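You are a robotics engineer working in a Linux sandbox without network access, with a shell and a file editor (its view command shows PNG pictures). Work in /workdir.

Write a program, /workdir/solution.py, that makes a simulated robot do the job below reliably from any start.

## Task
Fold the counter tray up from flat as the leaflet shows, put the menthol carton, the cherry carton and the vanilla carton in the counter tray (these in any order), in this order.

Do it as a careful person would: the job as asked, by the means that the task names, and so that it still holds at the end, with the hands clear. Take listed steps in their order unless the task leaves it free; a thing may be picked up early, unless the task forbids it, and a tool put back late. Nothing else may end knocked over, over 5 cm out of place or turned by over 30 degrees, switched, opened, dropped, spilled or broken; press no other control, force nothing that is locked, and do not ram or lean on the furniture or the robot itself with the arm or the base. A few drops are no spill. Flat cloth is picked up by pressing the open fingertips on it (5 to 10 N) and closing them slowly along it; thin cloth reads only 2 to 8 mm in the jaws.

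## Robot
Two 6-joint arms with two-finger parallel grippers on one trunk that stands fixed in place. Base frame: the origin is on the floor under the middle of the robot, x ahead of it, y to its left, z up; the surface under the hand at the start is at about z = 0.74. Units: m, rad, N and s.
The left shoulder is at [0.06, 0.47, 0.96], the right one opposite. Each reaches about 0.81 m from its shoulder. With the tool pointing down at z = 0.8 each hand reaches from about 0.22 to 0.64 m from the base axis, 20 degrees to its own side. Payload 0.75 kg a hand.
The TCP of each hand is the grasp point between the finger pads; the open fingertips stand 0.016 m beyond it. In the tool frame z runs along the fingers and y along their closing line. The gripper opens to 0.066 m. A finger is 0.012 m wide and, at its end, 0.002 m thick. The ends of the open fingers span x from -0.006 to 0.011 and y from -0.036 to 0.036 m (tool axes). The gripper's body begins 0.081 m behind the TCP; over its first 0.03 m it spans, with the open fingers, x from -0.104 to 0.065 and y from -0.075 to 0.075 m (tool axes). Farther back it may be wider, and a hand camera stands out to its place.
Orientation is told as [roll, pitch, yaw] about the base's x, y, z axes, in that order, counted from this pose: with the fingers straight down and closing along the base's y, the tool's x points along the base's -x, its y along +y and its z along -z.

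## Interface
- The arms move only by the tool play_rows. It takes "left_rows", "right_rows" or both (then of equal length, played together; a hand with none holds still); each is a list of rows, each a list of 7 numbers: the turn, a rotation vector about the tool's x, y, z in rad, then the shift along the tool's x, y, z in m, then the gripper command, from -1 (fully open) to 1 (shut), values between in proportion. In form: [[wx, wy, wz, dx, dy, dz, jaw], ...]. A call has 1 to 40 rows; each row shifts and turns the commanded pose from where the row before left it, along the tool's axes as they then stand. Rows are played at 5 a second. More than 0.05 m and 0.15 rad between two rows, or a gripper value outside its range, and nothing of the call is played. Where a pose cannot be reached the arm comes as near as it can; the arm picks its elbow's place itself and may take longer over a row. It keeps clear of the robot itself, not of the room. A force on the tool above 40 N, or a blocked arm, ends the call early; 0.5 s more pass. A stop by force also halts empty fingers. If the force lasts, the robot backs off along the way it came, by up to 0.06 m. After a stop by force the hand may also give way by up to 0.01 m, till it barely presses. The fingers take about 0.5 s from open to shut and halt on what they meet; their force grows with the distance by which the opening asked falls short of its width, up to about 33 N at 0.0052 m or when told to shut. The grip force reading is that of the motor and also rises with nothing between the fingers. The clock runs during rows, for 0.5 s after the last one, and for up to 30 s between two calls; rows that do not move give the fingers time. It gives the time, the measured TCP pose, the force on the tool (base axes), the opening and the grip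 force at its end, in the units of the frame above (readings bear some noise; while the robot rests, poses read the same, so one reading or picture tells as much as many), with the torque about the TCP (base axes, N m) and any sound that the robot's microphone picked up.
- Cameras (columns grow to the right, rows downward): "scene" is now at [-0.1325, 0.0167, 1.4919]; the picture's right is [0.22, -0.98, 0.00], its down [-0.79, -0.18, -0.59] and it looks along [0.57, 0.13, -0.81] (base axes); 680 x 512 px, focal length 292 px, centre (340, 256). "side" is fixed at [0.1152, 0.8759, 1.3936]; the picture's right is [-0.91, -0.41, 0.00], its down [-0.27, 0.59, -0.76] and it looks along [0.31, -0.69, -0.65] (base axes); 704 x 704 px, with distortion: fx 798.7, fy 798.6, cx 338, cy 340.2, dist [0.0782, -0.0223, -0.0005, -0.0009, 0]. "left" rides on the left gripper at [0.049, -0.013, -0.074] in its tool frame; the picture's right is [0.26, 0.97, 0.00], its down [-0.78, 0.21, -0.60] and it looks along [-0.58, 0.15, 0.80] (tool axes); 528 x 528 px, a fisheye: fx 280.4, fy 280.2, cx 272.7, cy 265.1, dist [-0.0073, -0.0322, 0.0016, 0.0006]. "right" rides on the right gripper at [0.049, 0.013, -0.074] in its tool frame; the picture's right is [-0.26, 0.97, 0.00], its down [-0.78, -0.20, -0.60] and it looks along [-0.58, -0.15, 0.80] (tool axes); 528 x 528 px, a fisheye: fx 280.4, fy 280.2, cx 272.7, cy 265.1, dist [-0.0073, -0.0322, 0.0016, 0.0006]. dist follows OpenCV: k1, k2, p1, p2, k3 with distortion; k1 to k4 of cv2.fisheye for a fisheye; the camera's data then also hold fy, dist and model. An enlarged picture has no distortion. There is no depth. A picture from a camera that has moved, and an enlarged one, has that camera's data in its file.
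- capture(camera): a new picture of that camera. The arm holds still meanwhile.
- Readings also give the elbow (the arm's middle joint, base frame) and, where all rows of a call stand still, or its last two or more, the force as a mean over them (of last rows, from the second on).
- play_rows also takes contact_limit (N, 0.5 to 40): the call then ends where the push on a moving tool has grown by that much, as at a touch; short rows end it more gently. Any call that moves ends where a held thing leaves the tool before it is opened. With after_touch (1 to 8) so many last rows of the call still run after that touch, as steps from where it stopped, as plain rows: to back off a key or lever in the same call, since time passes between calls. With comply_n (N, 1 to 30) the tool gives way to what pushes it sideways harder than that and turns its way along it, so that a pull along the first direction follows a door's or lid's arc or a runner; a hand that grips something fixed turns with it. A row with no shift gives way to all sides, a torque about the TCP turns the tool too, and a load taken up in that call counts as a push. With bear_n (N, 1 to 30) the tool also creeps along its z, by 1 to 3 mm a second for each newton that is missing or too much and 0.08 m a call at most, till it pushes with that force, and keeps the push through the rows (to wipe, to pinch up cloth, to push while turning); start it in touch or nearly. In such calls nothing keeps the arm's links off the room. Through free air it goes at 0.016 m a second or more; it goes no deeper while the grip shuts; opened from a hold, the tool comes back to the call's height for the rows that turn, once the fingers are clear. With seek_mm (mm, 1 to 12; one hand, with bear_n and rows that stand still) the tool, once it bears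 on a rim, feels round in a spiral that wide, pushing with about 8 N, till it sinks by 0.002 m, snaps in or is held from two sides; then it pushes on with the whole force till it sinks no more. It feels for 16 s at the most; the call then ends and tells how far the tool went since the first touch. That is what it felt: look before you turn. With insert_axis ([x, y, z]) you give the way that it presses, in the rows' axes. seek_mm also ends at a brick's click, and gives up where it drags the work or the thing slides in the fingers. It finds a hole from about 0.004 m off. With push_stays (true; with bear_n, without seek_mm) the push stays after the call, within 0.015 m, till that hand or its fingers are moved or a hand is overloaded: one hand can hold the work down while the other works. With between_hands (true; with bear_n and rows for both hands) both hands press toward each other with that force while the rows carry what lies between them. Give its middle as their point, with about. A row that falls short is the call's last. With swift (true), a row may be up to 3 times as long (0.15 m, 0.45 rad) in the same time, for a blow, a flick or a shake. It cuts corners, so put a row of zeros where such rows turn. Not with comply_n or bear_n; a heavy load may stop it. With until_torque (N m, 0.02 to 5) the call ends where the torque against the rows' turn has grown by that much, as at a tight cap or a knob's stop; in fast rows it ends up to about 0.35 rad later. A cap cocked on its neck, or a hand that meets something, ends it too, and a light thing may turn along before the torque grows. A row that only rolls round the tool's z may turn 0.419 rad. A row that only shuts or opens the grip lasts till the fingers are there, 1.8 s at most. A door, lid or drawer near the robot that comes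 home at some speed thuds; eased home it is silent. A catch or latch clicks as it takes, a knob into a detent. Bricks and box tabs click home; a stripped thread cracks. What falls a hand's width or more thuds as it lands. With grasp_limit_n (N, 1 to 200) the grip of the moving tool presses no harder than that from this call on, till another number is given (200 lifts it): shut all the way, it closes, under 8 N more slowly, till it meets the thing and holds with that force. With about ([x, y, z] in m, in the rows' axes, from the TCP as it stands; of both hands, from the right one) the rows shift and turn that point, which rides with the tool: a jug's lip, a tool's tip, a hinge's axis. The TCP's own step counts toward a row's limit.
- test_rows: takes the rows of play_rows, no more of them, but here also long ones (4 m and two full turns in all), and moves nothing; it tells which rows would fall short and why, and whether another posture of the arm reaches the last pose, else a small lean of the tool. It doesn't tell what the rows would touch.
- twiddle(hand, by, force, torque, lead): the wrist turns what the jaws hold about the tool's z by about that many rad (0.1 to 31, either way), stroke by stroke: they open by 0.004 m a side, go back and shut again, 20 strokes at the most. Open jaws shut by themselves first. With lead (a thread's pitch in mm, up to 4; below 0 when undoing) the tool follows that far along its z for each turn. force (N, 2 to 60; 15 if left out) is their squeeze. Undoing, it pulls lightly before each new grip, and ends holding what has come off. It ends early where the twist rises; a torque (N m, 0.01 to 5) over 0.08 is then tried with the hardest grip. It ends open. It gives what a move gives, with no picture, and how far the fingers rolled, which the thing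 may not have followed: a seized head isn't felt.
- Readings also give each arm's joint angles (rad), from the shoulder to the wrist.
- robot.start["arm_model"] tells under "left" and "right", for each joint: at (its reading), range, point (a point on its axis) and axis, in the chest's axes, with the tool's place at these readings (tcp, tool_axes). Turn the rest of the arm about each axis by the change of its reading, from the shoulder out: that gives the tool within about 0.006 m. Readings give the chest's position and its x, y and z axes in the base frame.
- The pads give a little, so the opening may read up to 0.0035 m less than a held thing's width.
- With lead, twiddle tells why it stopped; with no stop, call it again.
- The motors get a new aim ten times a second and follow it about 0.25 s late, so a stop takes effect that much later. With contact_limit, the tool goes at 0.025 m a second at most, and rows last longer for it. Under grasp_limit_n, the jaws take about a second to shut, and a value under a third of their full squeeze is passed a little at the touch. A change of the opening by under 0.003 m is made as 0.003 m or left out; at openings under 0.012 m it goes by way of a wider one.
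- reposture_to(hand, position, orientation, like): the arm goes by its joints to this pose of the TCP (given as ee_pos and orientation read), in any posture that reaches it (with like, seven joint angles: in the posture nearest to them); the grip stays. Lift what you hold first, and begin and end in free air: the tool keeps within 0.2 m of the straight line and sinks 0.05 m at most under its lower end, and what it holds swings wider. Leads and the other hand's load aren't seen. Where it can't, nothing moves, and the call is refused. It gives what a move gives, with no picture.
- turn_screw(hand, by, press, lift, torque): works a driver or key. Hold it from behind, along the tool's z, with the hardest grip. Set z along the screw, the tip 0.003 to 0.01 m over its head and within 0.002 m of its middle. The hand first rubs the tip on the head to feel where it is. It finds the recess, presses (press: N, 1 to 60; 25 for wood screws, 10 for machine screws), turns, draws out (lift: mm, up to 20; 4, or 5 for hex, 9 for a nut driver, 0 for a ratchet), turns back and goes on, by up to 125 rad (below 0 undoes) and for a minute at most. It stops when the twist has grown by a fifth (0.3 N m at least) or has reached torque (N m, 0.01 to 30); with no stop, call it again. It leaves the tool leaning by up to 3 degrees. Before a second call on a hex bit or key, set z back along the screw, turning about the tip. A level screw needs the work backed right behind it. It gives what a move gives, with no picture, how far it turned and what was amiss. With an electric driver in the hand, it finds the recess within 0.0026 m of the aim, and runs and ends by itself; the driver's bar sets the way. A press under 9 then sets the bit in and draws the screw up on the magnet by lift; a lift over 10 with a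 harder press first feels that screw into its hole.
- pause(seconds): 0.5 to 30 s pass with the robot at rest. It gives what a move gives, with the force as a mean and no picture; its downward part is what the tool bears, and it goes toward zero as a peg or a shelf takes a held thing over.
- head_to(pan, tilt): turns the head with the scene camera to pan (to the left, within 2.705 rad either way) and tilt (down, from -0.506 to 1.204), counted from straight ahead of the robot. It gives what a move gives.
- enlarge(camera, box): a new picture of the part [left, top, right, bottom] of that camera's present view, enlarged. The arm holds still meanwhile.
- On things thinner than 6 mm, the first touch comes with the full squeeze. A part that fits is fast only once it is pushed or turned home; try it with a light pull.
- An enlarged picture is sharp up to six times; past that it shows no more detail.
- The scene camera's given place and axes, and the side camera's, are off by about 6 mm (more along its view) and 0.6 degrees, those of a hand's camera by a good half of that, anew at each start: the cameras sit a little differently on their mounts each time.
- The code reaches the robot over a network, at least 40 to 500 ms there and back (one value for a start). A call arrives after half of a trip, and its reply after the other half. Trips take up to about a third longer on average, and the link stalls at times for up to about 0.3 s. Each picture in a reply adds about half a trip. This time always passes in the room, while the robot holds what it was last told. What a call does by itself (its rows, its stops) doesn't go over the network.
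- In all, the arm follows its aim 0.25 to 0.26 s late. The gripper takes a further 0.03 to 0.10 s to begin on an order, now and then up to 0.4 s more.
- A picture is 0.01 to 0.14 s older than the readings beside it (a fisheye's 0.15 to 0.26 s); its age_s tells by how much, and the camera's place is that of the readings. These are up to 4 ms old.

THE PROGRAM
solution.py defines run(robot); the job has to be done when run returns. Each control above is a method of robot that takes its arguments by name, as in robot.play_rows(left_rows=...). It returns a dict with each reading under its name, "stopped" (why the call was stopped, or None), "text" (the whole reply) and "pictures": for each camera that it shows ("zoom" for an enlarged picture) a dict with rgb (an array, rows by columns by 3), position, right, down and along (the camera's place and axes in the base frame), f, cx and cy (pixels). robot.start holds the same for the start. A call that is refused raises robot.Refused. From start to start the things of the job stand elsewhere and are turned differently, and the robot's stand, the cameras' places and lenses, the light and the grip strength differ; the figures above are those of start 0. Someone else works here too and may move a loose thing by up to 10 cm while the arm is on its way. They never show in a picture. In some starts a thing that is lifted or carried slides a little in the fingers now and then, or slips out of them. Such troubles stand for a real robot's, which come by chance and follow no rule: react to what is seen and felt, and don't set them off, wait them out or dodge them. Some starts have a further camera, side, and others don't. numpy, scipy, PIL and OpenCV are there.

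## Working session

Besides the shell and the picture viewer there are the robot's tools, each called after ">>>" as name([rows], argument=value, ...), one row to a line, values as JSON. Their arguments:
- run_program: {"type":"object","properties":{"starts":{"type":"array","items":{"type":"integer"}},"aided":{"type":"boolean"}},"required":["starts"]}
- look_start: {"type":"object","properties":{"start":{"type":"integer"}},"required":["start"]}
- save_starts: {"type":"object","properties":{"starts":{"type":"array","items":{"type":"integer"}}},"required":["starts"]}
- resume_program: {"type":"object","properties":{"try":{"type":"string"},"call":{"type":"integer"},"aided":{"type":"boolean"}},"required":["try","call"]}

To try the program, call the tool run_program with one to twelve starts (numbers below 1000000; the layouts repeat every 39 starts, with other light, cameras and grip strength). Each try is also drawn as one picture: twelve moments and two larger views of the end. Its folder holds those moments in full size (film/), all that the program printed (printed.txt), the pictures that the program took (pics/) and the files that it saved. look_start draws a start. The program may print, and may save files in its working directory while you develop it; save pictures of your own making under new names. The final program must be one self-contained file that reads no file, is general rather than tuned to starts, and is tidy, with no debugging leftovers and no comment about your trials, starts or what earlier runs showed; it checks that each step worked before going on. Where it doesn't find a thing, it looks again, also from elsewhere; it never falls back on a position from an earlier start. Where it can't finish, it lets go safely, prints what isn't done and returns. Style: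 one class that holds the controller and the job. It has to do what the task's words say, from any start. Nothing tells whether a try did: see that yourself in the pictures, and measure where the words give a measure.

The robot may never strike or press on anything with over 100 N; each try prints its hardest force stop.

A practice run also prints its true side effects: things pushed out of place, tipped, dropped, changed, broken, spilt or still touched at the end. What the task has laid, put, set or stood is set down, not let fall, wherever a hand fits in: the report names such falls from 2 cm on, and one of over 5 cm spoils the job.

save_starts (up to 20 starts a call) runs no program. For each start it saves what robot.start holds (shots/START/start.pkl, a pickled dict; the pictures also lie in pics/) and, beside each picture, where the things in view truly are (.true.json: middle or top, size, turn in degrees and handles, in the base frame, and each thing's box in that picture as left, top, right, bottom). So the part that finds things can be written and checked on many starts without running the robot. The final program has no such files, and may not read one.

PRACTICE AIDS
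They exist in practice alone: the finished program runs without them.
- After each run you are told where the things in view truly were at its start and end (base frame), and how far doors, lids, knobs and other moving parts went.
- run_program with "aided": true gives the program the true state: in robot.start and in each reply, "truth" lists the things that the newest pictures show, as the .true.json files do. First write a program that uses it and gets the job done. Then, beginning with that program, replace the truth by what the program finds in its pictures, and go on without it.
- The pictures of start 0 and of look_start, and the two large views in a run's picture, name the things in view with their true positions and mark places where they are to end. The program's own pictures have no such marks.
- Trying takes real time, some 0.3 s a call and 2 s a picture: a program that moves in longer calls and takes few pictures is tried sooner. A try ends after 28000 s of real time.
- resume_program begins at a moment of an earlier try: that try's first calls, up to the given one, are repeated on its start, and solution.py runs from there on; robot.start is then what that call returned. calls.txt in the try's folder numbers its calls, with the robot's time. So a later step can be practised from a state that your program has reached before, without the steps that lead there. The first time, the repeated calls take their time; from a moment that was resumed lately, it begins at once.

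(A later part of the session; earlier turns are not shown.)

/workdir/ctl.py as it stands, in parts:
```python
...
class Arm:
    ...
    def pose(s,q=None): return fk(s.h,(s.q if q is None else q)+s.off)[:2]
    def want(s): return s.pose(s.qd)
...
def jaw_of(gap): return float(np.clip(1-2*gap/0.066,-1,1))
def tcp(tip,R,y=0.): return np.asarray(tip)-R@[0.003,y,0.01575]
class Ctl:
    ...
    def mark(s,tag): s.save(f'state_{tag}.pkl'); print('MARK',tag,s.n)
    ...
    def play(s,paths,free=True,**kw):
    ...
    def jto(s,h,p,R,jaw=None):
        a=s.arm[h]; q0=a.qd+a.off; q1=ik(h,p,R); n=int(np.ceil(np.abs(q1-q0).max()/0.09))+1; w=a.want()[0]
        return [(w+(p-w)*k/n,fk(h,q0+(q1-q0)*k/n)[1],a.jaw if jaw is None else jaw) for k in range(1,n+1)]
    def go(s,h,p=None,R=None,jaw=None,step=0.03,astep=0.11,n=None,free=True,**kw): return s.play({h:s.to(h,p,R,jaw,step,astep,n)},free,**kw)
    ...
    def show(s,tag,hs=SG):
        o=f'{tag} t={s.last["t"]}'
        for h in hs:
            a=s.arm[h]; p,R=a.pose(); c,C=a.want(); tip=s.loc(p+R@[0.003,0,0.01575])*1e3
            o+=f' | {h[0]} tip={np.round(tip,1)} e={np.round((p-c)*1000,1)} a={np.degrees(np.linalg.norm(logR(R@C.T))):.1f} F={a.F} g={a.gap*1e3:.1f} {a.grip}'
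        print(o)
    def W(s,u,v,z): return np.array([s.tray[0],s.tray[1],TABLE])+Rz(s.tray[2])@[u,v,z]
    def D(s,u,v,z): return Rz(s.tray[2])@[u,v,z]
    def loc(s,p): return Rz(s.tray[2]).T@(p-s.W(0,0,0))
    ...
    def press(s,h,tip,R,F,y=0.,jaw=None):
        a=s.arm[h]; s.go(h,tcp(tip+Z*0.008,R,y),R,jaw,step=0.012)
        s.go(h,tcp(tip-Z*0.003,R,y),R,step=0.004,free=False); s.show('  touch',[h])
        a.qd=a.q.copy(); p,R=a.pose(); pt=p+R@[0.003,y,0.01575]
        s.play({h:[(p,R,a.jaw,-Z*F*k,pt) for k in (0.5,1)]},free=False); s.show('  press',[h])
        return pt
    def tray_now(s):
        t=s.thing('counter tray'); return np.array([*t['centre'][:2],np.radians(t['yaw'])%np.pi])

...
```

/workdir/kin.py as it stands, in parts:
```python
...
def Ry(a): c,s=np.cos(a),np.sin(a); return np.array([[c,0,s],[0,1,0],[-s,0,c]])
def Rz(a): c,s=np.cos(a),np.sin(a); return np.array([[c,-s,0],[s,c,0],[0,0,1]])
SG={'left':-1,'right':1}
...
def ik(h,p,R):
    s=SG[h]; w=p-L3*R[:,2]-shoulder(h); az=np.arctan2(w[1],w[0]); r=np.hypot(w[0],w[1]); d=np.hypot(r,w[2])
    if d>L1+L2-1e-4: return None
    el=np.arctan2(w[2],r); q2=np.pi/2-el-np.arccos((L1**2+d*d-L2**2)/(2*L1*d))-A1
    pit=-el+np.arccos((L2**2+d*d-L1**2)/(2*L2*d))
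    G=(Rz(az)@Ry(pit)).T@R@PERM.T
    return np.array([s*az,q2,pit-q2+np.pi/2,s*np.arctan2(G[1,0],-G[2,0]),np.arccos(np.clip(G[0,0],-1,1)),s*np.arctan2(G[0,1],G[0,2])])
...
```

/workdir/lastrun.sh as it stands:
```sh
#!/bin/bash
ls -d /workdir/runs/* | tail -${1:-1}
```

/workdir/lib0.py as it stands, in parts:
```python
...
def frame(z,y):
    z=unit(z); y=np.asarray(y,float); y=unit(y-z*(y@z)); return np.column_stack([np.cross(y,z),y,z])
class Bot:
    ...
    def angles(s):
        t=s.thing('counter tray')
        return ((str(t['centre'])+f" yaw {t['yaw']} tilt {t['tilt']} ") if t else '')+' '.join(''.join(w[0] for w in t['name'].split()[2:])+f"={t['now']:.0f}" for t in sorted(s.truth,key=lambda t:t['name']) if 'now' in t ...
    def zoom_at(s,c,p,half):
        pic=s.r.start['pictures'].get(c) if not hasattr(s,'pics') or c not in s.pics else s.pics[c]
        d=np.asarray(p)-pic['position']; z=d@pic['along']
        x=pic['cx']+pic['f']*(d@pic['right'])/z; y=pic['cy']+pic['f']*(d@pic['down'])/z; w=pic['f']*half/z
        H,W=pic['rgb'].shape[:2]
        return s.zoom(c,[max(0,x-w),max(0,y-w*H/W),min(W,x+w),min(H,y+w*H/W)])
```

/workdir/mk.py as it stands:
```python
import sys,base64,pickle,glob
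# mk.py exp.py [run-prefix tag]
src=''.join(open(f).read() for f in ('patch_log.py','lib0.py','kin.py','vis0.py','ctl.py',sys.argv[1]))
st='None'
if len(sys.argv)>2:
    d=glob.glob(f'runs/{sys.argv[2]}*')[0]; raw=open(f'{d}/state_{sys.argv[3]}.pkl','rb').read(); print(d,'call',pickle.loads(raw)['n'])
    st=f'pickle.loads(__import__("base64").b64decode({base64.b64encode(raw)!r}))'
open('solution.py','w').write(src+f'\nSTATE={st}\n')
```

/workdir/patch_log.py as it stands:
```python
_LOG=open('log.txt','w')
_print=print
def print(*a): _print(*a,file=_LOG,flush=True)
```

View /workdir/start0/pics/000_side.png

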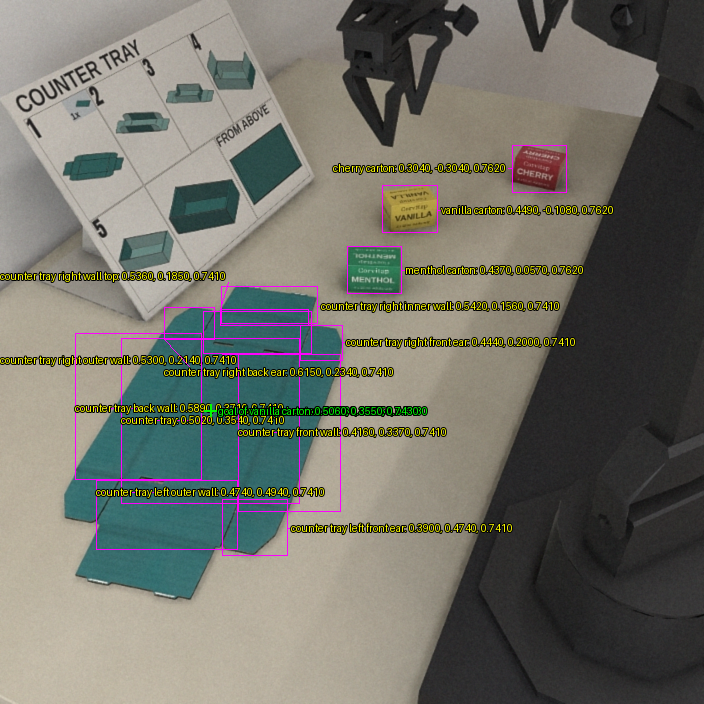

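View /workdir/start0/pics/000_scene.png

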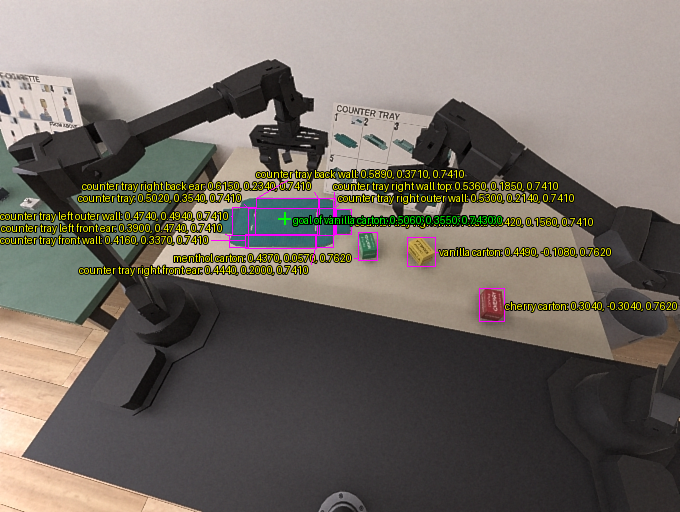

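```bash
cd /workdir; ls runs; ls v; ls shots/33 shots/33/pics; cat shots/33/pics/000_side.true.json | head -c 6000; cat runs/022*/log.txt
```

```text
003_start3
004_start3
005_start3
006_start3
007_start3
008_start3
009_start3
010_start21
010_start33
011_start33
012_start33
013_start21
013_start33
014_start21
014_start33
015_start33
016_start33
017_start33
018_start33
019_start33
020_start33
021_start33
022_start33
a.png
b.png
c.png
shots/33:
pics
start.pkl

shots/33/pics:
000_left.json
000_left.png
000_left.true.json
000_right.json
000_right.png
000_right.true.json
000_scene.json
000_scene.png
000_scene.true.json
000_side.json
000_side.png
000_side.true.json
{"time_s": 0.0, "things": [{"name": "counter tray", "centre": [0.383, 0.014, 0.741], "size": [0.231, 0.123, 0.003], "yaw": 88.0, "tilt": 0, "foot_top_z": [0.74, 0.743], "box": [373, 305, 563, 460]}, {"name": "menthol carton", "centre": [0.546, 0.413, 0.762], "size": [0.07, 0.044, 0.044], "yaw": -117.0, "tilt": 0, "foot_top_z": [0.74, 0.784], "box": [65, 508, 171, 613]}, {"name": "counter tray inside", "top": [0.379, 0.014, 0.743], "size": [0.187, 0.096], "yaw": 88.0}, {"name": "cherry carton", "centre": [0.604, -0.29, 0.762], "size": [0.07, 0.044, 0.044], "yaw": 134.0, "tilt": 0, "foot_top_z": [0.74, 0.784], "box": [386, 169, 432, 217]}, {"name": "vanilla carton", "centre": [0.396, -0.309, 0.762], "size": [0.07, 0.044, 0.044], "yaw": -142.0, "tilt": 0, "foot_top_z": [0.74, 0.784], "box": [524, 199, 591, 249]}, {"name": "counter tray right wall top", "centre": [0.388, 0.186, 0.741], "moves": "turns", "axis": [1.0, -0.03, 0.0], "pivot": [0.388, 0.183, 0.741], "now": 0.0, "shut_open": [90.0, 0.0], "box": [347, 448, 457, 496]}, {"name": "counter tray right outer wall", "centre": [0.387, 0.156, 0.741], "moves": "turns",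 "axis": [1.0, -0.03, 0.0], "pivot": [0.386, 0.13, 0.741], "now": 0.0, "shut_open": [90.0, 0.0], "box": [345, 415, 483, 494]}, {"name": "counter tray right inner wall", "centre": [0.389, 0.216, 0.741], "handles": [[0.389, 0.234, 0.741]], "moves": "turns", "axis": [1.0, -0.03, 0.0], "pivot": [0.388, 0.189, 0.741], "now": 0.0, "shut_open": [90.0, 0.0], "box": [323, 451, 455, 532]}, {"name": "counter tray right back ear", "centre": [0.3, 0.156, 0.741], "handles": [[0.305, 0.178, 0.741]], "moves": "turns", "axis": [1.0, -0.03, 0.0], "pivot": [0.298, 0.129, 0.741], "now": 0.0, "shut_open": [90.0, 0.0], "box": [465, 457, 533, 509]}, {"name": "counter tray right front ear", "centre": [0.474, 0.151, 0.741], "handles": [[0.47, 0.174, 0.741]], "moves": "turns", "axis": [1.0, -0.03, 0.0], "pivot": [0.475, 0.124, 0.741], "now": 0.0, "shut_open": [90.0, 0.0], "box": [317, 397, 371, 446]}, {"name": "counter tray back wall", "centre": [0.295, 0.016, 0.741], "moves": "turns", "axis": [0.03, 1.0, 0.0], "pivot": [0.322, 0.015, 0.741], "now": 0.0, "shut_open": [90.0, 0.0], "box": [484, 337, 607, 477]}, {"name": "counter tray front wall", "centre": [0.472, 0.012, 0.741], "moves": "turns", "axis": [-0.03, -1.0, 0.0], "pivot": [0.445, 0.012, 0.741], "now": 0.0, "shut_open": [90.0, 0.0], "box": [330, 293, 463, 415]}, {"name": "counter tray left inner wall", "centre": [0.378, -0.188, 0.741], "handles": [[0.378, -0.206, 0.741]], "moves": "turns", "axis": [-1.0, 0.03, 0.0], "pivot": [0.379, -0.162, 0.741], "now": 0.0, "shut_open": [90.0, 0.0], "box": [486, 262, 589, 310]}, {"name": "counter tray left wall top", "centre": [0.379, -0.158, 0.741], "moves": "turns", "axis": [-1.0, 0.03, 0.0], "pivot": [0.379, -0.155, 0.741], "now": 0.0, "shut_open": [90.0, 0.0], "box": [484, 281, 577, 311]}, {"name":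 "counter tray left outer wall", "centre": [0.38, -0.129, 0.741], "moves": "turns", "axis": [-1.0, 0.03, 0.0], "pivot": [0.38, -0.102, 0.741], "now": 0.0, "shut_open": [90.0, 0.0], "box": [464, 283, 578, 336]}, {"name": "counter tray left back ear", "centre": [0.293, -0.123, 0.741], "handles": [[0.296, -0.146, 0.741]], "moves": "turns", "axis": [-1.0, 0.03, 0.0], "pivot": [0.292, -0.096, 0.741], "now": 0.0, "shut_open": [90.0, 0.0], "box": [564, 314, 612, 351]}]}  touch t=24.8 | l tip=[-32.4 -40.6   5.6] e=[ 0.4 -2.3  5.6] a=0.7 F=[-6.6  7.8  7.1] g=0.0 19.1
  press t=25.9 | l tip=[-32.2 -40.3   4.9] e=[-0.2  0.2 -0.7] a=0.5 F=[ 12.2 -13.9  19.9] g=0.0 19.2
  touch t=28.8 | r tip=[-41.   95.8   8. ] e=[-0.4 -0.9  6.6] a=0.5 F=[-3.4 -4.1 18.6] g=50.2 0.2
  press t=29.9 | r tip=[-41.1  95.7   8. ] e=[ 0.  -0.1 -0. ] a=0.0 F=[-3.8 -5.6  8.6] g=50.2 0.2
down t=29.9 | l tip=[-32.  -40.3   4.9] e=[-0.3  0.4 -0.7] a=0.4 F=[ 10.3 -10.8  22.4] g=0.0 18.1 | r tip=[-41.1  95.7   8. ] e=[ 0.  -0.1 -0. ] a=0.0 F=[-3.8 -5.6  8.6] g=50.2 0.2
      [0.384, 0.013, 0.741] yaw 88.0 tilt 0 bw=-0 fw=0 lbe=0 lfe=0 liw=-0 low=0 lwt=-0 rbe=-0 rfe=0 row=0 rwt=-0
MARK down 22
closed t=36.0 | l tip=[-30.9 -40.8   4.7] e=[ 0.2  1.5 -0.9] a=0.4 F=[ 7.8 -7.7 22. ] g=0.0 18.5 | r tip=[-39.7 105.2   4.7] e=[-9.2  1.5 -3.2] a=0.9 F=[-6.8  1.  10.2] g=14.9 10.4
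      [0.384, 0.014, 0.741] yaw 88.0 tilt 0 bw=-0 fw=0 lbe=0 lfe=0 liw=-0 low=0 lwt=-0 rbe=0 rfe=0 row=0 rwt=-0
push 6 t=38.0 | l tip=[-30.5 -41.6   4.8] e=[ 1.   1.9 -0.8] a=0.3 F=[ 8.1 -7.2 19.7] g=0.0 18.8 | r tip=[-39.9 106.2   7.7] e=[-1.1 -0.2 -2.6] a=1.0 F=[-11.5   4.9  -6.1] g=10.8 11.1
      [0.385, 0.014, 0.742] yaw 89.0 tilt 0 bw=4 fw=0 lbe=0 lfe=0 liw=-0 low=0 lwt=-0 rbe=0 rfe=0 row=0 rwt=-0
   >> stopped in row 3 (left hand): the force on the tool passed its limit at 40 N (the readings are from after the stop); the commanded pose is now the measured one
push 12 t=40.4 | l tip=[-30.6 -42.5   7. ] e=[1.9 1.7 1.4] a=0.5 F=[-5.   6.3  1.1] g=0.0 0.0 | r tip=[-39.  103.7  16.6] e=[0. 0. 0.] a=0.0 F=[-0.8 -2.3  1.3] g=0.8 0.1
      [0.387, 0.016, 0.741] yaw 89.0 tilt 0 bw=0 fw=0 lbe=0 lfe=0 liw=-0 low=0 lwt=-0 rbe=0 rfe=0 row=0 rwt=-0
push 20 t=42.0 | l tip=[-30.6 -42.7   7. ] e=[2.1 1.7 1.5] a=0.6 F=[-7.   5.4  0.9] g=0.0 0.0 | r tip=[-43.7  85.8  26.5] e=[16.1 -4.3  3.4] a=1.8 F=[-2.3 -1.5 -5.8] g=0.8 0.0
      [0.387, 0.016, 0.741] yaw 89.0 tilt 0 bw=0 fw=0 lbe=0 lfe=0 liw=-0 low=0 lwt=-0 rbe=0 rfe=0 row=0 rwt=-0
push 30 t=43.7 | l tip=[-30.7 -42.8   7.2] e=[2.2 1.6 1.7] a=0.6 F=[-3.8  5.4  0.4] g=0.0 0.1 | r tip=[-44.6  83.4  33.2] e=[14.6 -5.1  1.7] a=1.7 F=[-1.5 -2.3 -4.7] g=0.8 0.2
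      [0.387, 0.016, 0.741] yaw 89.0 tilt 0 bw=0 fw=0 lbe=0 lfe=0 liw=-0 low=0 lwt=-0 rbe=0 rfe=0 row=0 rwt=-0
push 40 t=45.4 | l tip=[-30.7 -43.    7.2] e=[2.4 1.6 1.7] a=0.6 F=[-4.2  3.7  0.1] g=0.0 0.0 | r tip=[-44.5  80.4  38.9] e=[12.3 -4.9 -0.3] a=1.5 F=[-1.  -1.6 -6. ] g=0.8 0.1
      [0.387, 0.016, 0.741] yaw 89.0 tilt 0 bw=0 fw=0 lbe=0 lfe=0 liw=-0 low=0 lwt=-0 rbe=0 rfe=0 row=0 rwt=-0
push 50 t=47.1 | l tip=[-30.4 -43.4   7.3] e=[2.8 1.9 1.8] a=0.6 F=[-4.3  2.7  0.9] g=0.0 0.0 | r tip=[-44.9  76.   43.9] e=[10.1 -5.3 -1.9] a=1.3 F=[-1.8 -1.6 -5.2] g=0.8 0.1
      [0.387, 0.016, 0.741] yaw 89.0 tilt 0 bw=0 fw=0 lbe=0 lfe=0 liw=-0 low=0 lwt=-0 rbe=0 rfe=0 row=0 rwt=-0
push 60 t=48.8 | l tip=[-30.5 -43.5   7.3] e=[2.9 1.8 1.8] a=0.6 F=[-3.2  3.2  0.7] g=0.0 0.1 | r tip=[-44.7  71.3  48.4] e=[ 7.1 -5.  -2.7] a=0.8 F=[-2.1 -2.3 -4.6] g=0.8 0.1
      [0.387, 0.016, 0.741] yaw 89.0 tilt 0 bw=0 fw=0 lbe=0 lfe=0 liw=-0 low=0 lwt=-0 rbe=0 rfe=0 row=0 rwt=-0
MARK w60 38
```

```bash
cd /workdir; cat > e16.py <<'EOF'
def look(b,tag,hs=SG,at=(0,0.02,0.03),half=0.2,pic=True):
    b.show(tag,hs)
    if pic: b.zoom_at('side',b.W(*at),half)
    print('     ',b.angles())
def ori(inward,th,flip,side=0):
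    th=np.radians(th); R=frame(inward*np.sin(th)-Z*np.cos(th),inward*np.cos(th)+Z*np.sin(th))
    return (R@Rz(np.pi) if flip else R)@Ry(np.radians(side))
def best(h,p,inward,th):
    qs=[ik(h,p,ori(inward,th,f)) for f in (0,1)]; return int(abs(qs[1][5])<abs(qs[0][5]))
def lean(b,du,dv,y):
    return frame(-b.D(np.tan(np.radians(du)),np.tan(np.radians(dv)),1),b.D(*y))
def pinch(b,h,u,sv,N=11,T=-20):
    a=b.arm[h]; inward=b.D(0,-sv,0); g=0.066; tip=b.W(u,sv*0.053,0.003); fl=best(h,tip+Z*.05,inward,0); sy=-1 if fl else 1
    R=ori(inward,2.3,fl); b.play({h:b.jto(h,tcp(tip+Z*0.07,R,sy*g/2),R,-1)})
    F=32; pt=b.press(h,tip,R,F,sy*g/2)
    p,R=a.want(); b.play({h:[(p,R,1,-Z*F,pt)]*2},free=False,grasp_limit_n=N); look(b,'closed',[h])
    g=a.gap; p,R=a.pose(); a.qd=a.q.copy(); piv=p+R@[0.003,sy*g/2,0.01575]; t0=2.3
    for t in (-10,T):
        b.play({h:[(tcp(piv,ori(inward,x,fl),sy*g/2),ori(inward,x,fl),1,-Z*F,piv) for x in np.linspace(t0,t,7)[1:]]},free=False); t0=t; look(b,f'arc {t}',[h])
    p,R=a.want(); b.play({h:[(p,R,1,-Z*F*.3,piv),(p+Z*0.003,R,-1),(p+Z*0.005,R,-1),(p+Z*0.03,R,-1),(p+Z*0.06,R,-1)]},free=False,grasp_limit_n=200); look(b,'up',[h])
def job(b):
    pinch(b,'right',-0.07,1); b.mark('p1')
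    b.tray=b.tray_now()
    h='right'; a=b.arm[h]; g=0.04; jw=jaw_of(g); u=-0.05; sy=1
    R=lean(b,-20,15,(0,1,0)); Rh=lean(b,30,-15,(1,0,0))
    b.play({h:b.jto(h,tcp(b.W(u,0.125,0.06),R,sy*g/2),R,jw),'left':b.jto('left',tcp(b.W(-0.03,-0.045,0.1),Rh),Rh,0.98)})
    b.press('left',b.W(-0.03,-0.045,0.003),Rh,20)
    b.go(h,tcp(b.W(u,0.125,0.008),R,sy*g/2),step=0.012); b.go(h,tcp(b.W(u,0.125,0.001),R,sy*g/2),step=0.004,free=False); look(b,'beside')
    b.go(h,tcp(b.W(u,0.108,0.002),R,sy*g/2),step=0.004,free=False); look(b,'under'); b.mark('under')
    def arc(a0,a1,r=0.044): b.play({h:[(tcp(b.W(u,0.0614+r*np.cos(x)+0.0015*np.sin(x),0.002+r*np.sin(x)),R,sy*g/2),R,jw) for x in np.radians(np.linspace(a0,a1,int(abs(a1-a0)/6)+2)[1:])]},free=False)
    p=0
    for x in (15,30,45,8,45,60,15,60,80,95,30):
        arc(p,x); p=x; look(b,f'push {x}')
    b.mark('w90')
EOF
python3 mk.py e16.py 017 cal
```

```text
runs/017_start33 call 14
```

>>> resume_program(try="017_start33", call=14, aided=true)

```text
start 33: the program ran to its end; ended at 69 s after 43 calls; force stops 1, the hardest at 40 N; side effects: ct tray is still touched; picture: runs/023_start33/film.png
truly, at the start (base frame, m): counter tray middle [0.383, 0.014, 0.741], turned 88.0 degrees; menthol carton middle [0.546, 0.413, 0.762], turned -117.0 degrees; counter tray inside top [0.379, 0.014, 0.743], turned 88.0 degrees; cherry carton middle [0.604, -0.29, 0.762], turned 134.0 degrees; vanilla carton middle [0.396, -0.309, 0.762], turned -142.0 degrees; counter tray right wall top middle [0.388, 0.186, 0.741], turned to 0.0 degrees (shut 90.0, open 0.0); counter tray right outer wall middle [0.387, 0.156, 0.741], turned to 0.0 degrees (shut 90.0, open 0.0); counter tray right inner wall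 middle [0.389, 0.216, 0.741], turned to 0.0 degrees (shut 90.0, open 0.0); counter tray right back ear middle [0.3, 0.156, 0.741], turned to 0.0 degrees (shut 90.0, open 0.0); counter tray right front ear middle [0.474, 0.151, 0.741], turned to 0.0 degrees (shut 90.0, open 0.0); counter tray back wall middle [0.295, 0.016, 0.741], turned to 0.0 degrees (shut 90.0, open 0.0); counter tray front wall middle [0.472, 0.012, 0.741], turned to 0.0 degrees (shut 90.0, open 0.0); counter tray left inner wall middle [0.378, -0.188, 0.741], turned to 0.0 degrees (shut 90.0, open 0.0); counter tray left wall top middle [0.379, -0.158, 0.741], turned to 0.0 degrees (shut 90.0, open 0.0); counter tray left outer wall middle [0.38, -0.129, 0.741], turned to 0.0 degrees (shut 90.0, open 0.0); counter tray left back ear middle [0.293, -0.123, 0.741], turned to 0.0 degrees (shut 90.0, open 0.0)
truly, at the end (base frame, m): counter tray middle [0.365, 0.007, 0.741], turned 86.0 degrees; menthol carton middle [0.546, 0.413, 0.762], turned -117.0 degrees; counter tray inside top [0.361, 0.007, 0.743], turned 86.0 degrees; cherry carton middle [0.604, -0.29, 0.762], turned 134.0 degrees; vanilla carton middle [0.396, -0.309, 0.762], turned -142.0 degrees; counter tray front wall middle [0.453, 0.001, 0.741], turned to 0.0 degrees (shut 90.0, open 0.0); counter tray back wall middle [0.277, 0.012, 0.742], turned to 0.1 degrees (shut 90.0, open 0.0); counter tray left back ear middle [0.269, -0.127, 0.742], turned to 0.0 degrees (shut 90.0, open 0.0); counter tray left front ear middle [0.442, -0.138, 0.741], turned to 0.0 degrees (shut 90.0, open 0.0); counter tray left outer wall middle [0.355, -0.135, 0.742], turned to 0.0 degrees (shut 90.0, open 0.0); counter tray left wall top middle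 [0.353, -0.165, 0.742], turned to -0.0 degrees (shut 90.0, open 0.0); counter tray right front ear middle [0.46, 0.14, 0.742], turned to 0.0 degrees (shut 90.0, open 0.0); counter tray right outer wall middle [0.374, 0.149, 0.742], turned to 0.1 degrees (shut 90.0, open 0.0); counter tray left inner wall middle [0.352, -0.195, 0.742], turned to -0.0 degrees (shut 90.0, open 0.0); counter tray right wall top middle [0.376, 0.179, 0.742], turned to -0.0 degrees (shut 90.0, open 0.0); counter tray right back ear middle [0.287, 0.152, 0.742], turned to 0.2 degrees (shut 90.0, open 0.0)
truly, parts that move: counter tray right wall top turns from 90 (shut) to 0 (open) degrees: 0 at the start, 0 to 0 on the way, -0 at the end; counter tray right outer wall turns from 90 (shut) to 0 (open) degrees: 0 at the start, 0 to 0.2 on the way, 0.1 at the end; counter tray right inner wall turns from 90 (shut) to 0 (open) degrees: 0 at the start, 0 to 0 on the way, -0 at the end; counter tray right back ear turns from 90 (shut) to 0 (open) degrees: 0 at the start, 0 to 0.2 on the way, 0.2 at the end; counter tray right front ear turns from 90 (shut) to 0 (open) degrees: 0 at the start, 0 to 0 on the way, 0 at the end; counter tray back wall turns from 90 (shut) to 0 (open) degrees: 0 at the start, 0 to 12.9 on the way, 0.1 at the end; counter tray front wall turns from 90 (shut) to 0 (open) degrees: 0 at the start, 0 to 0 on the way, 0 at the end; counter tray left inner wall turns from 90 (shut) to 0 (open) degrees: 0 at the start, 0 to 0 on the way, -0 at the end
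```

```bash
cd /workdir; D=$(./lastrun.sh); echo $D; cat $D/log.txt; cat mont.py
```

```text
/workdir/runs/023_start33
  touch t=25.0 | r tip=[-68.7  86.2   4.3] e=[-0.2  1.2  5.6] a=0.5 F=[-0.7 -1.7 13.3] g=65.9 0.1
  press t=26.0 | r tip=[-68.9  86.    4.3] e=[ 0.1 -0.2  0. ] a=0.2 F=[ 6.5  8.5 29.8] g=65.9 0.1
   >> stopped in row 1 (right hand): the force on the tool passed its limit at 40 N (the readings are from after the stop); the commanded pose is now the measured one
closed t=27.4 | r tip=[-69.3  85.2   4.6] e=[0. 0. 0.] a=0.0 F=[-0.8 -2.3 -1.2] g=65.9 0.0
      [0.384, 0.014, 0.741] yaw 88.0 tilt 0 bw=0 lbe=0 lfe=0 liw=-0 low=0 lwt=-0 rbe=0 rfe=-0 riw=-0 row=0 rwt=-0
arc -10 t=29.7 | r tip=[-70.   86.1  10.7] e=[-1.3 -0.4 -1.2] a=0.1 F=[ -6.8 -10.1  15.2] g=57.0 11.0
      [0.381, 0.014, 0.741] yaw 88.0 tilt 0 bw=0 lbe=0 lfe=0 liw=-0 low=0 lwt=-0 rbe=0 rfe=-0 riw=-0 row=0 rwt=-0
arc -20 t=32.1 | r tip=[-74.5  85.8   5.6] e=[ -2.5  -4.6 -11.9] a=1.0 F=[-7.5 -8.2  2.7] g=0.0 2.2
      [0.363, 0.01, 0.741] yaw 86.0 tilt 0 bw=0 lbe=0 lfe=0 liw=-0 low=0 lwt=-0 rbe=0 rfe=0 riw=-0 row=0 rwt=-0
up t=34.0 | r tip=[-66.7  80.9  86.8] e=[2.3 2.4 9.5] a=1.7 F=[-0.4 -1.6 -4.9] g=65.6 0.0
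      [0.363, 0.01, 0.741] yaw 86.0 tilt 0 bw=0 fw=0 lbe=0 liw=-0 low=0 lwt=-0 rbe=0 rfe=0 riw=-0 row=0 rwt=-0
MARK p1 26
  touch t=41.0 | l tip=[-34.1 -47.8   6.3] e=[ 2.4 -4.1  6.2] a=0.8 F=[-3.9  5.7  7.1] g=0.0 17.7
  press t=42.1 | l tip=[-34.6 -48.1   5.9] e=[ 0.3 -0.5 -0.4] a=0.2 F=[ 2.4 -2.8 12.8] g=0.0 17.7
   >> right hand out of reach, approached as far as the arm can: row 4 (row 4: the arm would meet the robot's body; short by 0.011 m and 0.0 rad)
   >> right hand out of reach, approached as far as the arm can: row 2 (row 2: the arm would meet the robot's body; short by 0.003 m and 0.0 rad)
beside t=44.6 | l tip=[-34.6 -48.1   5.8] e=[ 0.3 -0.5 -0.5] a=0.2 F=[ 2.2 -1.6 16.3] g=0.0 17.8 | r tip=[-50.4 104.5  38.3] e=[ 1.2  1.  32.7] a=0.7 F=[0.5 2.3 3.1] g=39.7 0.1
      [0.365, 0.007, 0.741] yaw 86.0 tilt 0 bw=0 fw=0 lbe=0 lfe=0 liw=-0 low=0 lwt=-0 rbe=0 rfe=0 row=0 rwt=-0
under t=46.5 | l tip=[-34.6 -48.3   5.8] e=[ 0.4 -0.5 -0.5] a=0.1 F=[ 0.8 -0.3 16. ] g=0.0 17.7 | r tip=[-56.5  90.2  34.8] e=[-1.9 -4.7 28.2] a=0.2 F=[-4.6 -8.4  2. ] g=39.7 0.1
      [0.365, 0.007, 0.741] yaw 86.0 tilt 0 bw=0 fw=0 lbe=0 lfe=0 liw=-0 low=0 lwt=-0 rbe=0 rfe=0 row=0 rwt=-0
MARK under 35
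push 15 t=48.0 | l tip=[-34.6 -48.3   5.8] e=[ 0.4 -0.5 -0.5] a=0.1 F=[ 1.3  0.5 16.1] g=0.0 17.5 | r tip=[-55.5  85.3  44.4] e=[-0.6 -3.7 26.5] a=0.6 F=[-0.5 -0.9 -5.7] g=39.7 0.1
      [0.365, 0.007, 0.741] yaw 86.0 tilt 0 bw=0 fw=0 lbe=0 lfe=0 liw=-0 low=0 lwt=-0 rbe=0 rfe=0 row=0 rwt=-0
push 30 t=49.6 | l tip=[-34.6 -48.3   5.8] e=[ 0.4 -0.5 -0.5] a=0.1 F=[ 0.9 -0.3 15.7] g=0.0 17.8 | r tip=[-56.1  82.2  54.9] e=[-1.5 -4.2 26.4] a=0.5 F=[-0.9 -1.3 -5.7] g=39.7 0.1
      [0.365, 0.007, 0.741] yaw 86.0 tilt 0 bw=0 fw=0 lbe=0 lfe=0 liw=-0 low=0 lwt=-0 rbe=0 rfe=0 row=0 rwt=-0
push 45 t=51.1 | l tip=[-34.6 -48.3   5.8] e=[ 0.4 -0.5 -0.5] a=0.1 F=[ 0.6 -0.2 16.5] g=0.0 18.4 | r tip=[-56.2  75.1  63.7] e=[-1.1 -4.3 26. ] a=0.5 F=[-1.2 -1.3 -5.8] g=39.7 0.0
      [0.365, 0.007, 0.741] yaw 86.0 tilt 0 bw=0 fw=0 lbe=0 lfe=0 liw=-0 low=0 lwt=-0 rbe=0 rfe=0 row=0 rwt=-0
push 8 t=53.5 | l tip=[-34.6 -48.3   5.8] e=[ 0.4 -0.5 -0.5] a=0.2 F=[ 0.7 -0.4 15.7] g=0.0 17.5 | r tip=[-56.3  86.8  41. ] e=[-1.3 -4.4 28.3] a=0.5 F=[1.2 2.6 4.5] g=39.7 0.0
      [0.365, 0.007, 0.741] yaw 86.0 tilt 0 bw=0 fw=0 lbe=0 lfe=0 liw=-0 low=0 lwt=-0 rbe=0 rfe=0 row=0 rwt=-0
push 45 t=55.8 | l tip=[-34.6 -48.3   5.8] e=[ 0.4 -0.5 -0.5] a=0.2 F=[ 0.8  0.3 16.1] g=0.0 18.0 | r tip=[-55.6  75.3  64.1] e=[-1.4 -3.8 26.4] a=0.4 F=[-1.4 -1.3 -5.3] g=39.7 0.0
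      [0.365, 0.007, 0.741] yaw 86.0 tilt 0 bw=0 fw=0 lbe=0 lfe=0 liw=-0 low=0 lwt=-0 rbe=0 rfe=0 row=0 rwt=-0
push 60 t=57.3 | l tip=[-34.6 -48.3   5.8] e=[ 0.4 -0.5 -0.5] a=0.2 F=[-0.4  0.7 15.5] g=0.0 17.5 | r tip=[-55.7  66.6  71. ] e=[-1.5 -3.9 26.3] a=0.6 F=[-1.7 -0.7 -4.8] g=39.7 0.1
      [0.365, 0.007, 0.741] yaw 86.0 tilt 0 bw=0 fw=0 lbe=0 lfe=0 liw=-0 low=0 lwt=-0 rbe=0 rfe=0 row=0 rwt=-0
push 15 t=59.8 | l tip=[-34.6 -48.3   5.8] e=[ 0.4 -0.5 -0.5] a=0.2 F=[ 0.3 -0.1 16. ] g=0.0 17.5 | r tip=[-56.5  86.6  46.5] e=[-2.  -4.7 28.5] a=0.4 F=[1.6 2.3 3.7] g=39.7 0.0
      [0.365, 0.007, 0.741] yaw 86.0 tilt 0 bw=0 fw=0 lbe=0 lfe=0 liw=-0 low=0 lwt=-0 rbe=0 rfe=0 row=0 rwt=-0
push 60 t=62.3 | l tip=[-34.6 -48.3   5.8] e=[ 0.4 -0.5 -0.5] a=0.2 F=[-0.6  0.  14.9] g=0.0 18.0 | r tip=[-55.4  66.5  71.7] e=[-1.5 -3.5 27. ] a=0.6 F=[-1.5 -1.4 -6.8] g=39.7 0.0
      [0.365, 0.007, 0.741] yaw 86.0 tilt 0 bw=0 fw=0 lbe=0 lfe=0 liw=-0 low=0 lwt=-0 rbe=0 rfe=0 row=0 rwt=-0
push 80 t=64.0 | l tip=[-34.6 -48.3   5.8] e=[ 0.4 -0.5 -0.5] a=0.2 F=[-0.1  0.8 15.8] g=0.0 17.9 | r tip=[-56.7  52.5  76.8] e=[-1.6 -4.7 26.9] a=0.7 F=[-4.8 -7.7  0.8] g=39.7 0.0
      [0.365, 0.007, 0.741] yaw 86.0 tilt 0 bw=0 fw=0 lbe=0 lfe=0 liw=-0 low=0 lwt=-0 rbe=0 rfe=0 row=0 rwt=-0
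push 95 t=65.5 | l tip=[-34.6 -48.3   5.8] e=[ 0.4 -0.5 -0.5] a=0.2 F=[-0.3 -0.2 15.8] g=0.0 18.2 | r tip=[-56.9  41.3  77.8] e=[-1.8 -5.  27.5] a=0.8 F=[-5.9 -7.8  1.8] g=39.7 0.0
      [0.365, 0.007, 0.741] yaw 86.0 tilt 0 bw=0 fw=0 lbe=0 lfe=0 liw=-0 low=0 lwt=-0 rbe=0 rfe=0 row=0 rwt=-0
push 30 t=68.7 | l tip=[-34.6 -48.3   5.8] e=[ 0.4 -0.5 -0.5] a=0.2 F=[ 1.2  0.8 14.6] g=0.0 17.5 | r tip=[-56.1  81.7  57.3] e=[-1.1 -4.3 28.7] a=0.3 F=[0.9 2.5 2.7] g=39.7 0.1
      [0.365, 0.007, 0.741] yaw 86.0 tilt 0 bw=0 fw=0 lbe=0 lfe=0 liw=-0 low=0 lwt=-0 rbe=0 rfe=0 row=0 rwt=-0
MARK w90 57
import sys,cv2,numpy as np,glob
# usage: mont.py dir pattern cols scale [indices]
d,pat,cols,sc=sys.argv[1],sys.argv[2],int(sys.argv[3]),float(sys.argv[4])
import re
fs=sorted([f for f in glob.glob(d+'/pics/*.png') if re.search(pat,f.split('/')[-1])],key=lambda f:int(f.split('/')[-1].split('_')[0]))
if len(sys.argv)>5: fs=[fs[int(i)] for i in sys.argv[5].split(',')]
ims=[]
for f in fs:
    im=cv2.imread(f); im=(255*(im/255.)**0.8).astype('u1'); im=cv2.resize(im,None,fx=sc,fy=sc,interpolation=cv2.INTER_AREA)
    cv2.putText(im,f.split('/')[-1][:-4],(3,14),0,0.5,(0,0,255),1); ims.append(im)
H=max(i.shape[0] for i in ims); W=max(i.shape[1] for i in ims)
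ims=[cv2.copyMakeBorder(i,0,H-i.shape[0],0,W-i.shape[1],0) for i in ims]
while len(ims)%cols: ims.append(np.zeros_like(ims[0]))
cv2.imwrite('/workdir/v/a.png',np.vstack([np.hstack(ims[i:i+cols]) for i in range(0,len(ims),cols)]))
print(len(fs))
```

```bash
cd /workdir
cat > e17.py <<'EOF'
def look(b,tag,hs=SG,at=(0,0.02,0.03),half=0.2,pic=False):
    b.show(tag,hs)
    if pic: b.zoom_at('side',b.W(*at),half)
    print('     ',' '.join(w for w in b.angles().split() if not w.endswith(('=0','=-0'))))
def lean(b,du,dv,y):
    return frame(-b.D(np.tan(np.radians(du)),np.tan(np.radians(dv)),1),b.D(*y))
def job(b):
    h='right'; a=b.arm[h]; g=0.05; jw=jaw_of(g); u=-0.04; sy=1
    R=lean(b,-10,10,(0,1,0)); Rh=lean(b,30,-15,(1,0,0))
    b.play({h:b.jto(h,tcp(b.W(u,0.121,0.06),R,sy*g/2),R,jw),'left':b.jto('left',tcp(b.W(u,-0.045,0.1),Rh),Rh,0.98)})
    b.press('left',b.W(u,-0.045,0.003),Rh,20)
    b.go(h,tcp(b.W(u,0.121,0.008),R,sy*g/2),step=0.012); b.go(h,tcp(b.W(u,0.121,-0.002),R,sy*g/2),step=0.004,free=False); look(b,'beside',pic=True)
    a.qd=a.q.copy(); p0,R=a.pose(); tip=b.loc(p0+R@[0.003,sy*g/2,0.01575]); z0=tip[2]; print(tip); L=0.0536
    def P(x,r,N,T):
        t=b.W(u,0.0614+r*np.cos(x),z0+r*np.sin(x)); return (tcp(t,R,sy*g/2),R,jw,b.D(0,-N*np.cos(x)-T*np.sin(x),-N*np.sin(x)+T*np.cos(x)-2*(x==0)),t)
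    b.play({h:[P(0,L+.003,0,0),P(0,L,0,0),P(0,L-.001,4,0),P(0,L-.002,8,0),P(0,L-.004,11,0),P(0,L-.004,11,0)]},free=False); look(b,'push'); b.mark('push')
    p=0
    for x in (6,12,18,24,30):
        b.play({h:[P(y,L-.004,11,min(7,np.degrees(y)*.35)) for y in np.radians(np.linspace(p,x,4)[1:])]},free=False); p=x; look(b,f'lift {x}',pic=x==18)
    b.play({h:[P(np.radians(30),L+k,0,0) for k in (0,.005,.012)]},free=False); look(b,'off',pic=True)
    b.play({h:[P(np.radians(x),L+.01,0,0) for x in (20,10,3,0)]},free=False); look(b,'down'); b.mark('down')
    def arc(a0,a1,r=0.045): b.play({h:[P(x,r,0,0) for x in np.radians(np.linspace(a0,a1,int(abs(a1-a0)/6)+2)[1:])]},free=False)
    b.play({h:[P(0,r,0,0) for r in (0.058,0.052,0.045)]},free=False); look(b,'under')
    p=0
    for x in (15,30,45,8,45,60,15,60,80,95,30):
        arc(p,x); p=x; look(b,f'push {x}',pic=x in(30,95))
    b.mark('w90')
EOF
python3 mk.py e17.py 017 cal
```

```text
runs/017_start33 call 14
```

>>> resume_program(try="017_start33", call=14, aided=true)

```text
start 33: the program ran to its end; ended at 62 s after 32 calls; force stops 0; side effects: ct tray is still touched; picture: runs/024_start33/film.png
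truly, at the start (base frame, m): counter tray middle [0.383, 0.014, 0.741], turned 88.0 degrees; menthol carton middle [0.546, 0.413, 0.762], turned -117.0 degrees; counter tray inside top [0.379, 0.014, 0.743], turned 88.0 degrees; cherry carton middle [0.604, -0.29, 0.762], turned 134.0 degrees; vanilla carton middle [0.396, -0.309, 0.762], turned -142.0 degrees; counter tray right wall top middle [0.388, 0.186, 0.741], turned to 0.0 degrees (shut 90.0, open 0.0); counter tray right outer wall middle [0.387, 0.156, 0.741], turned to 0.0 degrees (shut 90.0, open 0.0); counter tray right inner wall middle [0.389, 0.216, 0.741], turned to 0.0 degrees (shut 90.0, open 0.0); counter tray right back ear middle [0.3, 0.156, 0.741], turned to 0.0 degrees (shut 90.0, open 0.0); counter tray right front ear middle [0.474, 0.151, 0.741], turned to 0.0 degrees (shut 90.0, open 0.0); counter tray back wall middle [0.295, 0.016, 0.741], turned to 0.0 degrees (shut 90.0, open 0.0); counter tray front wall middle [0.472, 0.012, 0.741], turned to 0.0 degrees (shut 90.0, open 0.0); counter tray left inner wall middle [0.378, -0.188, 0.741], turned to 0.0 degrees (shut 90.0, open 0.0); counter tray left wall top middle [0.379, -0.158, 0.741], turned to 0.0 degrees (shut 90.0, open 0.0); counter tray left outer wall middle [0.38, -0.129, 0.741], turned to 0.0 degrees (shut 90.0, open 0.0); counter tray left back ear middle [0.293, -0.123, 0.741], turned to 0.0 degrees (shut 90.0, open 0.0)
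truly, at the end (base frame, m): counter tray middle [0.389, 0.014, 0.741], turned 89.0 degrees; menthol carton middle [0.546, 0.413, 0.762], turned -117.0 degrees; counter tray inside top [0.385, 0.014, 0.743], turned 89.0 degrees; cherry carton middle [0.604, -0.29, 0.762], turned 134.0 degrees; vanilla carton middle [0.396, -0.309, 0.762], turned -142.0 degrees; counter tray front wall middle [0.478, 0.012, 0.742], turned to 0.1 degrees (shut 90.0, open 0.0); counter tray back wall middle [0.301, 0.015, 0.742], turned to 0.1 degrees (shut 90.0, open 0.0); counter tray left back ear middle [0.301, -0.125, 0.742], turned to 0.3 degrees (shut 90.0, open 0.0); counter tray left front ear middle [0.474, -0.127, 0.742], turned to 0.4 degrees (shut 90.0, open 0.0); counter tray left outer wall middle [0.387, -0.129, 0.742], turned to 0.3 degrees (shut 90.0, open 0.0); counter tray left wall top middle [0.387, -0.159, 0.742], turned to -0.0 degrees (shut 90.0, open 0.0); counter tray right front ear middle [0.478, 0.152, 0.742], turned to 0.0 degrees (shut 90.0, open 0.0); counter tray left inner wall middle [0.386, -0.188, 0.742], turned to -0.0 degrees (shut 90.0, open 0.0); counter tray right outer wall middle [0.392, 0.156, 0.742], turned to 0.4 degrees (shut 90.0, open 0.0); counter tray right back ear middle [0.305, 0.155, 0.742], turned to 0.0 degrees (shut 90.0, open 0.0); counter tray right wall top middle [0.392, 0.186, 0.742], turned to -0.0 degrees (shut 90.0, open 0.0)
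truly, parts that move: counter tray right wall top turns from 90 (shut) to 0 (open) degrees: 0 at the start, 0 to 0 on the way, -0 at the end; counter tray right outer wall turns from 90 (shut) to 0 (open) degrees: 0 at the start, 0 to 0.5 on the way, 0.4 at the end; counter tray right inner wall turns from 90 (shut) to 0 (open) degrees: 0 at the start, 0 to 0 on the way, 0 at the end; counter tray right back ear turns from 90 (shut) to 0 (open) degrees: 0 at the start, 0 to 0 on the way, 0 at the end; counter tray right front ear turns from 90 (shut) to 0 (open) degrees: 0 at the start, 0 to 0 on the way, 0 at the end; counter tray back wall turns from 90 (shut) to 0 (open) degrees: 0 at the start, -0.1 to 0.1 on the way, 0.1 at the end; counter tray front wall turns from 90 (shut) to 0 (open) degrees: 0 at the start, 0 to 0.1 on the way, 0.1 at the end; counter tray left inner wall turns from 90 (shut) to 0 (open) degrees: 0 at the start, 0 to 0 on the way, -0 at the end
```

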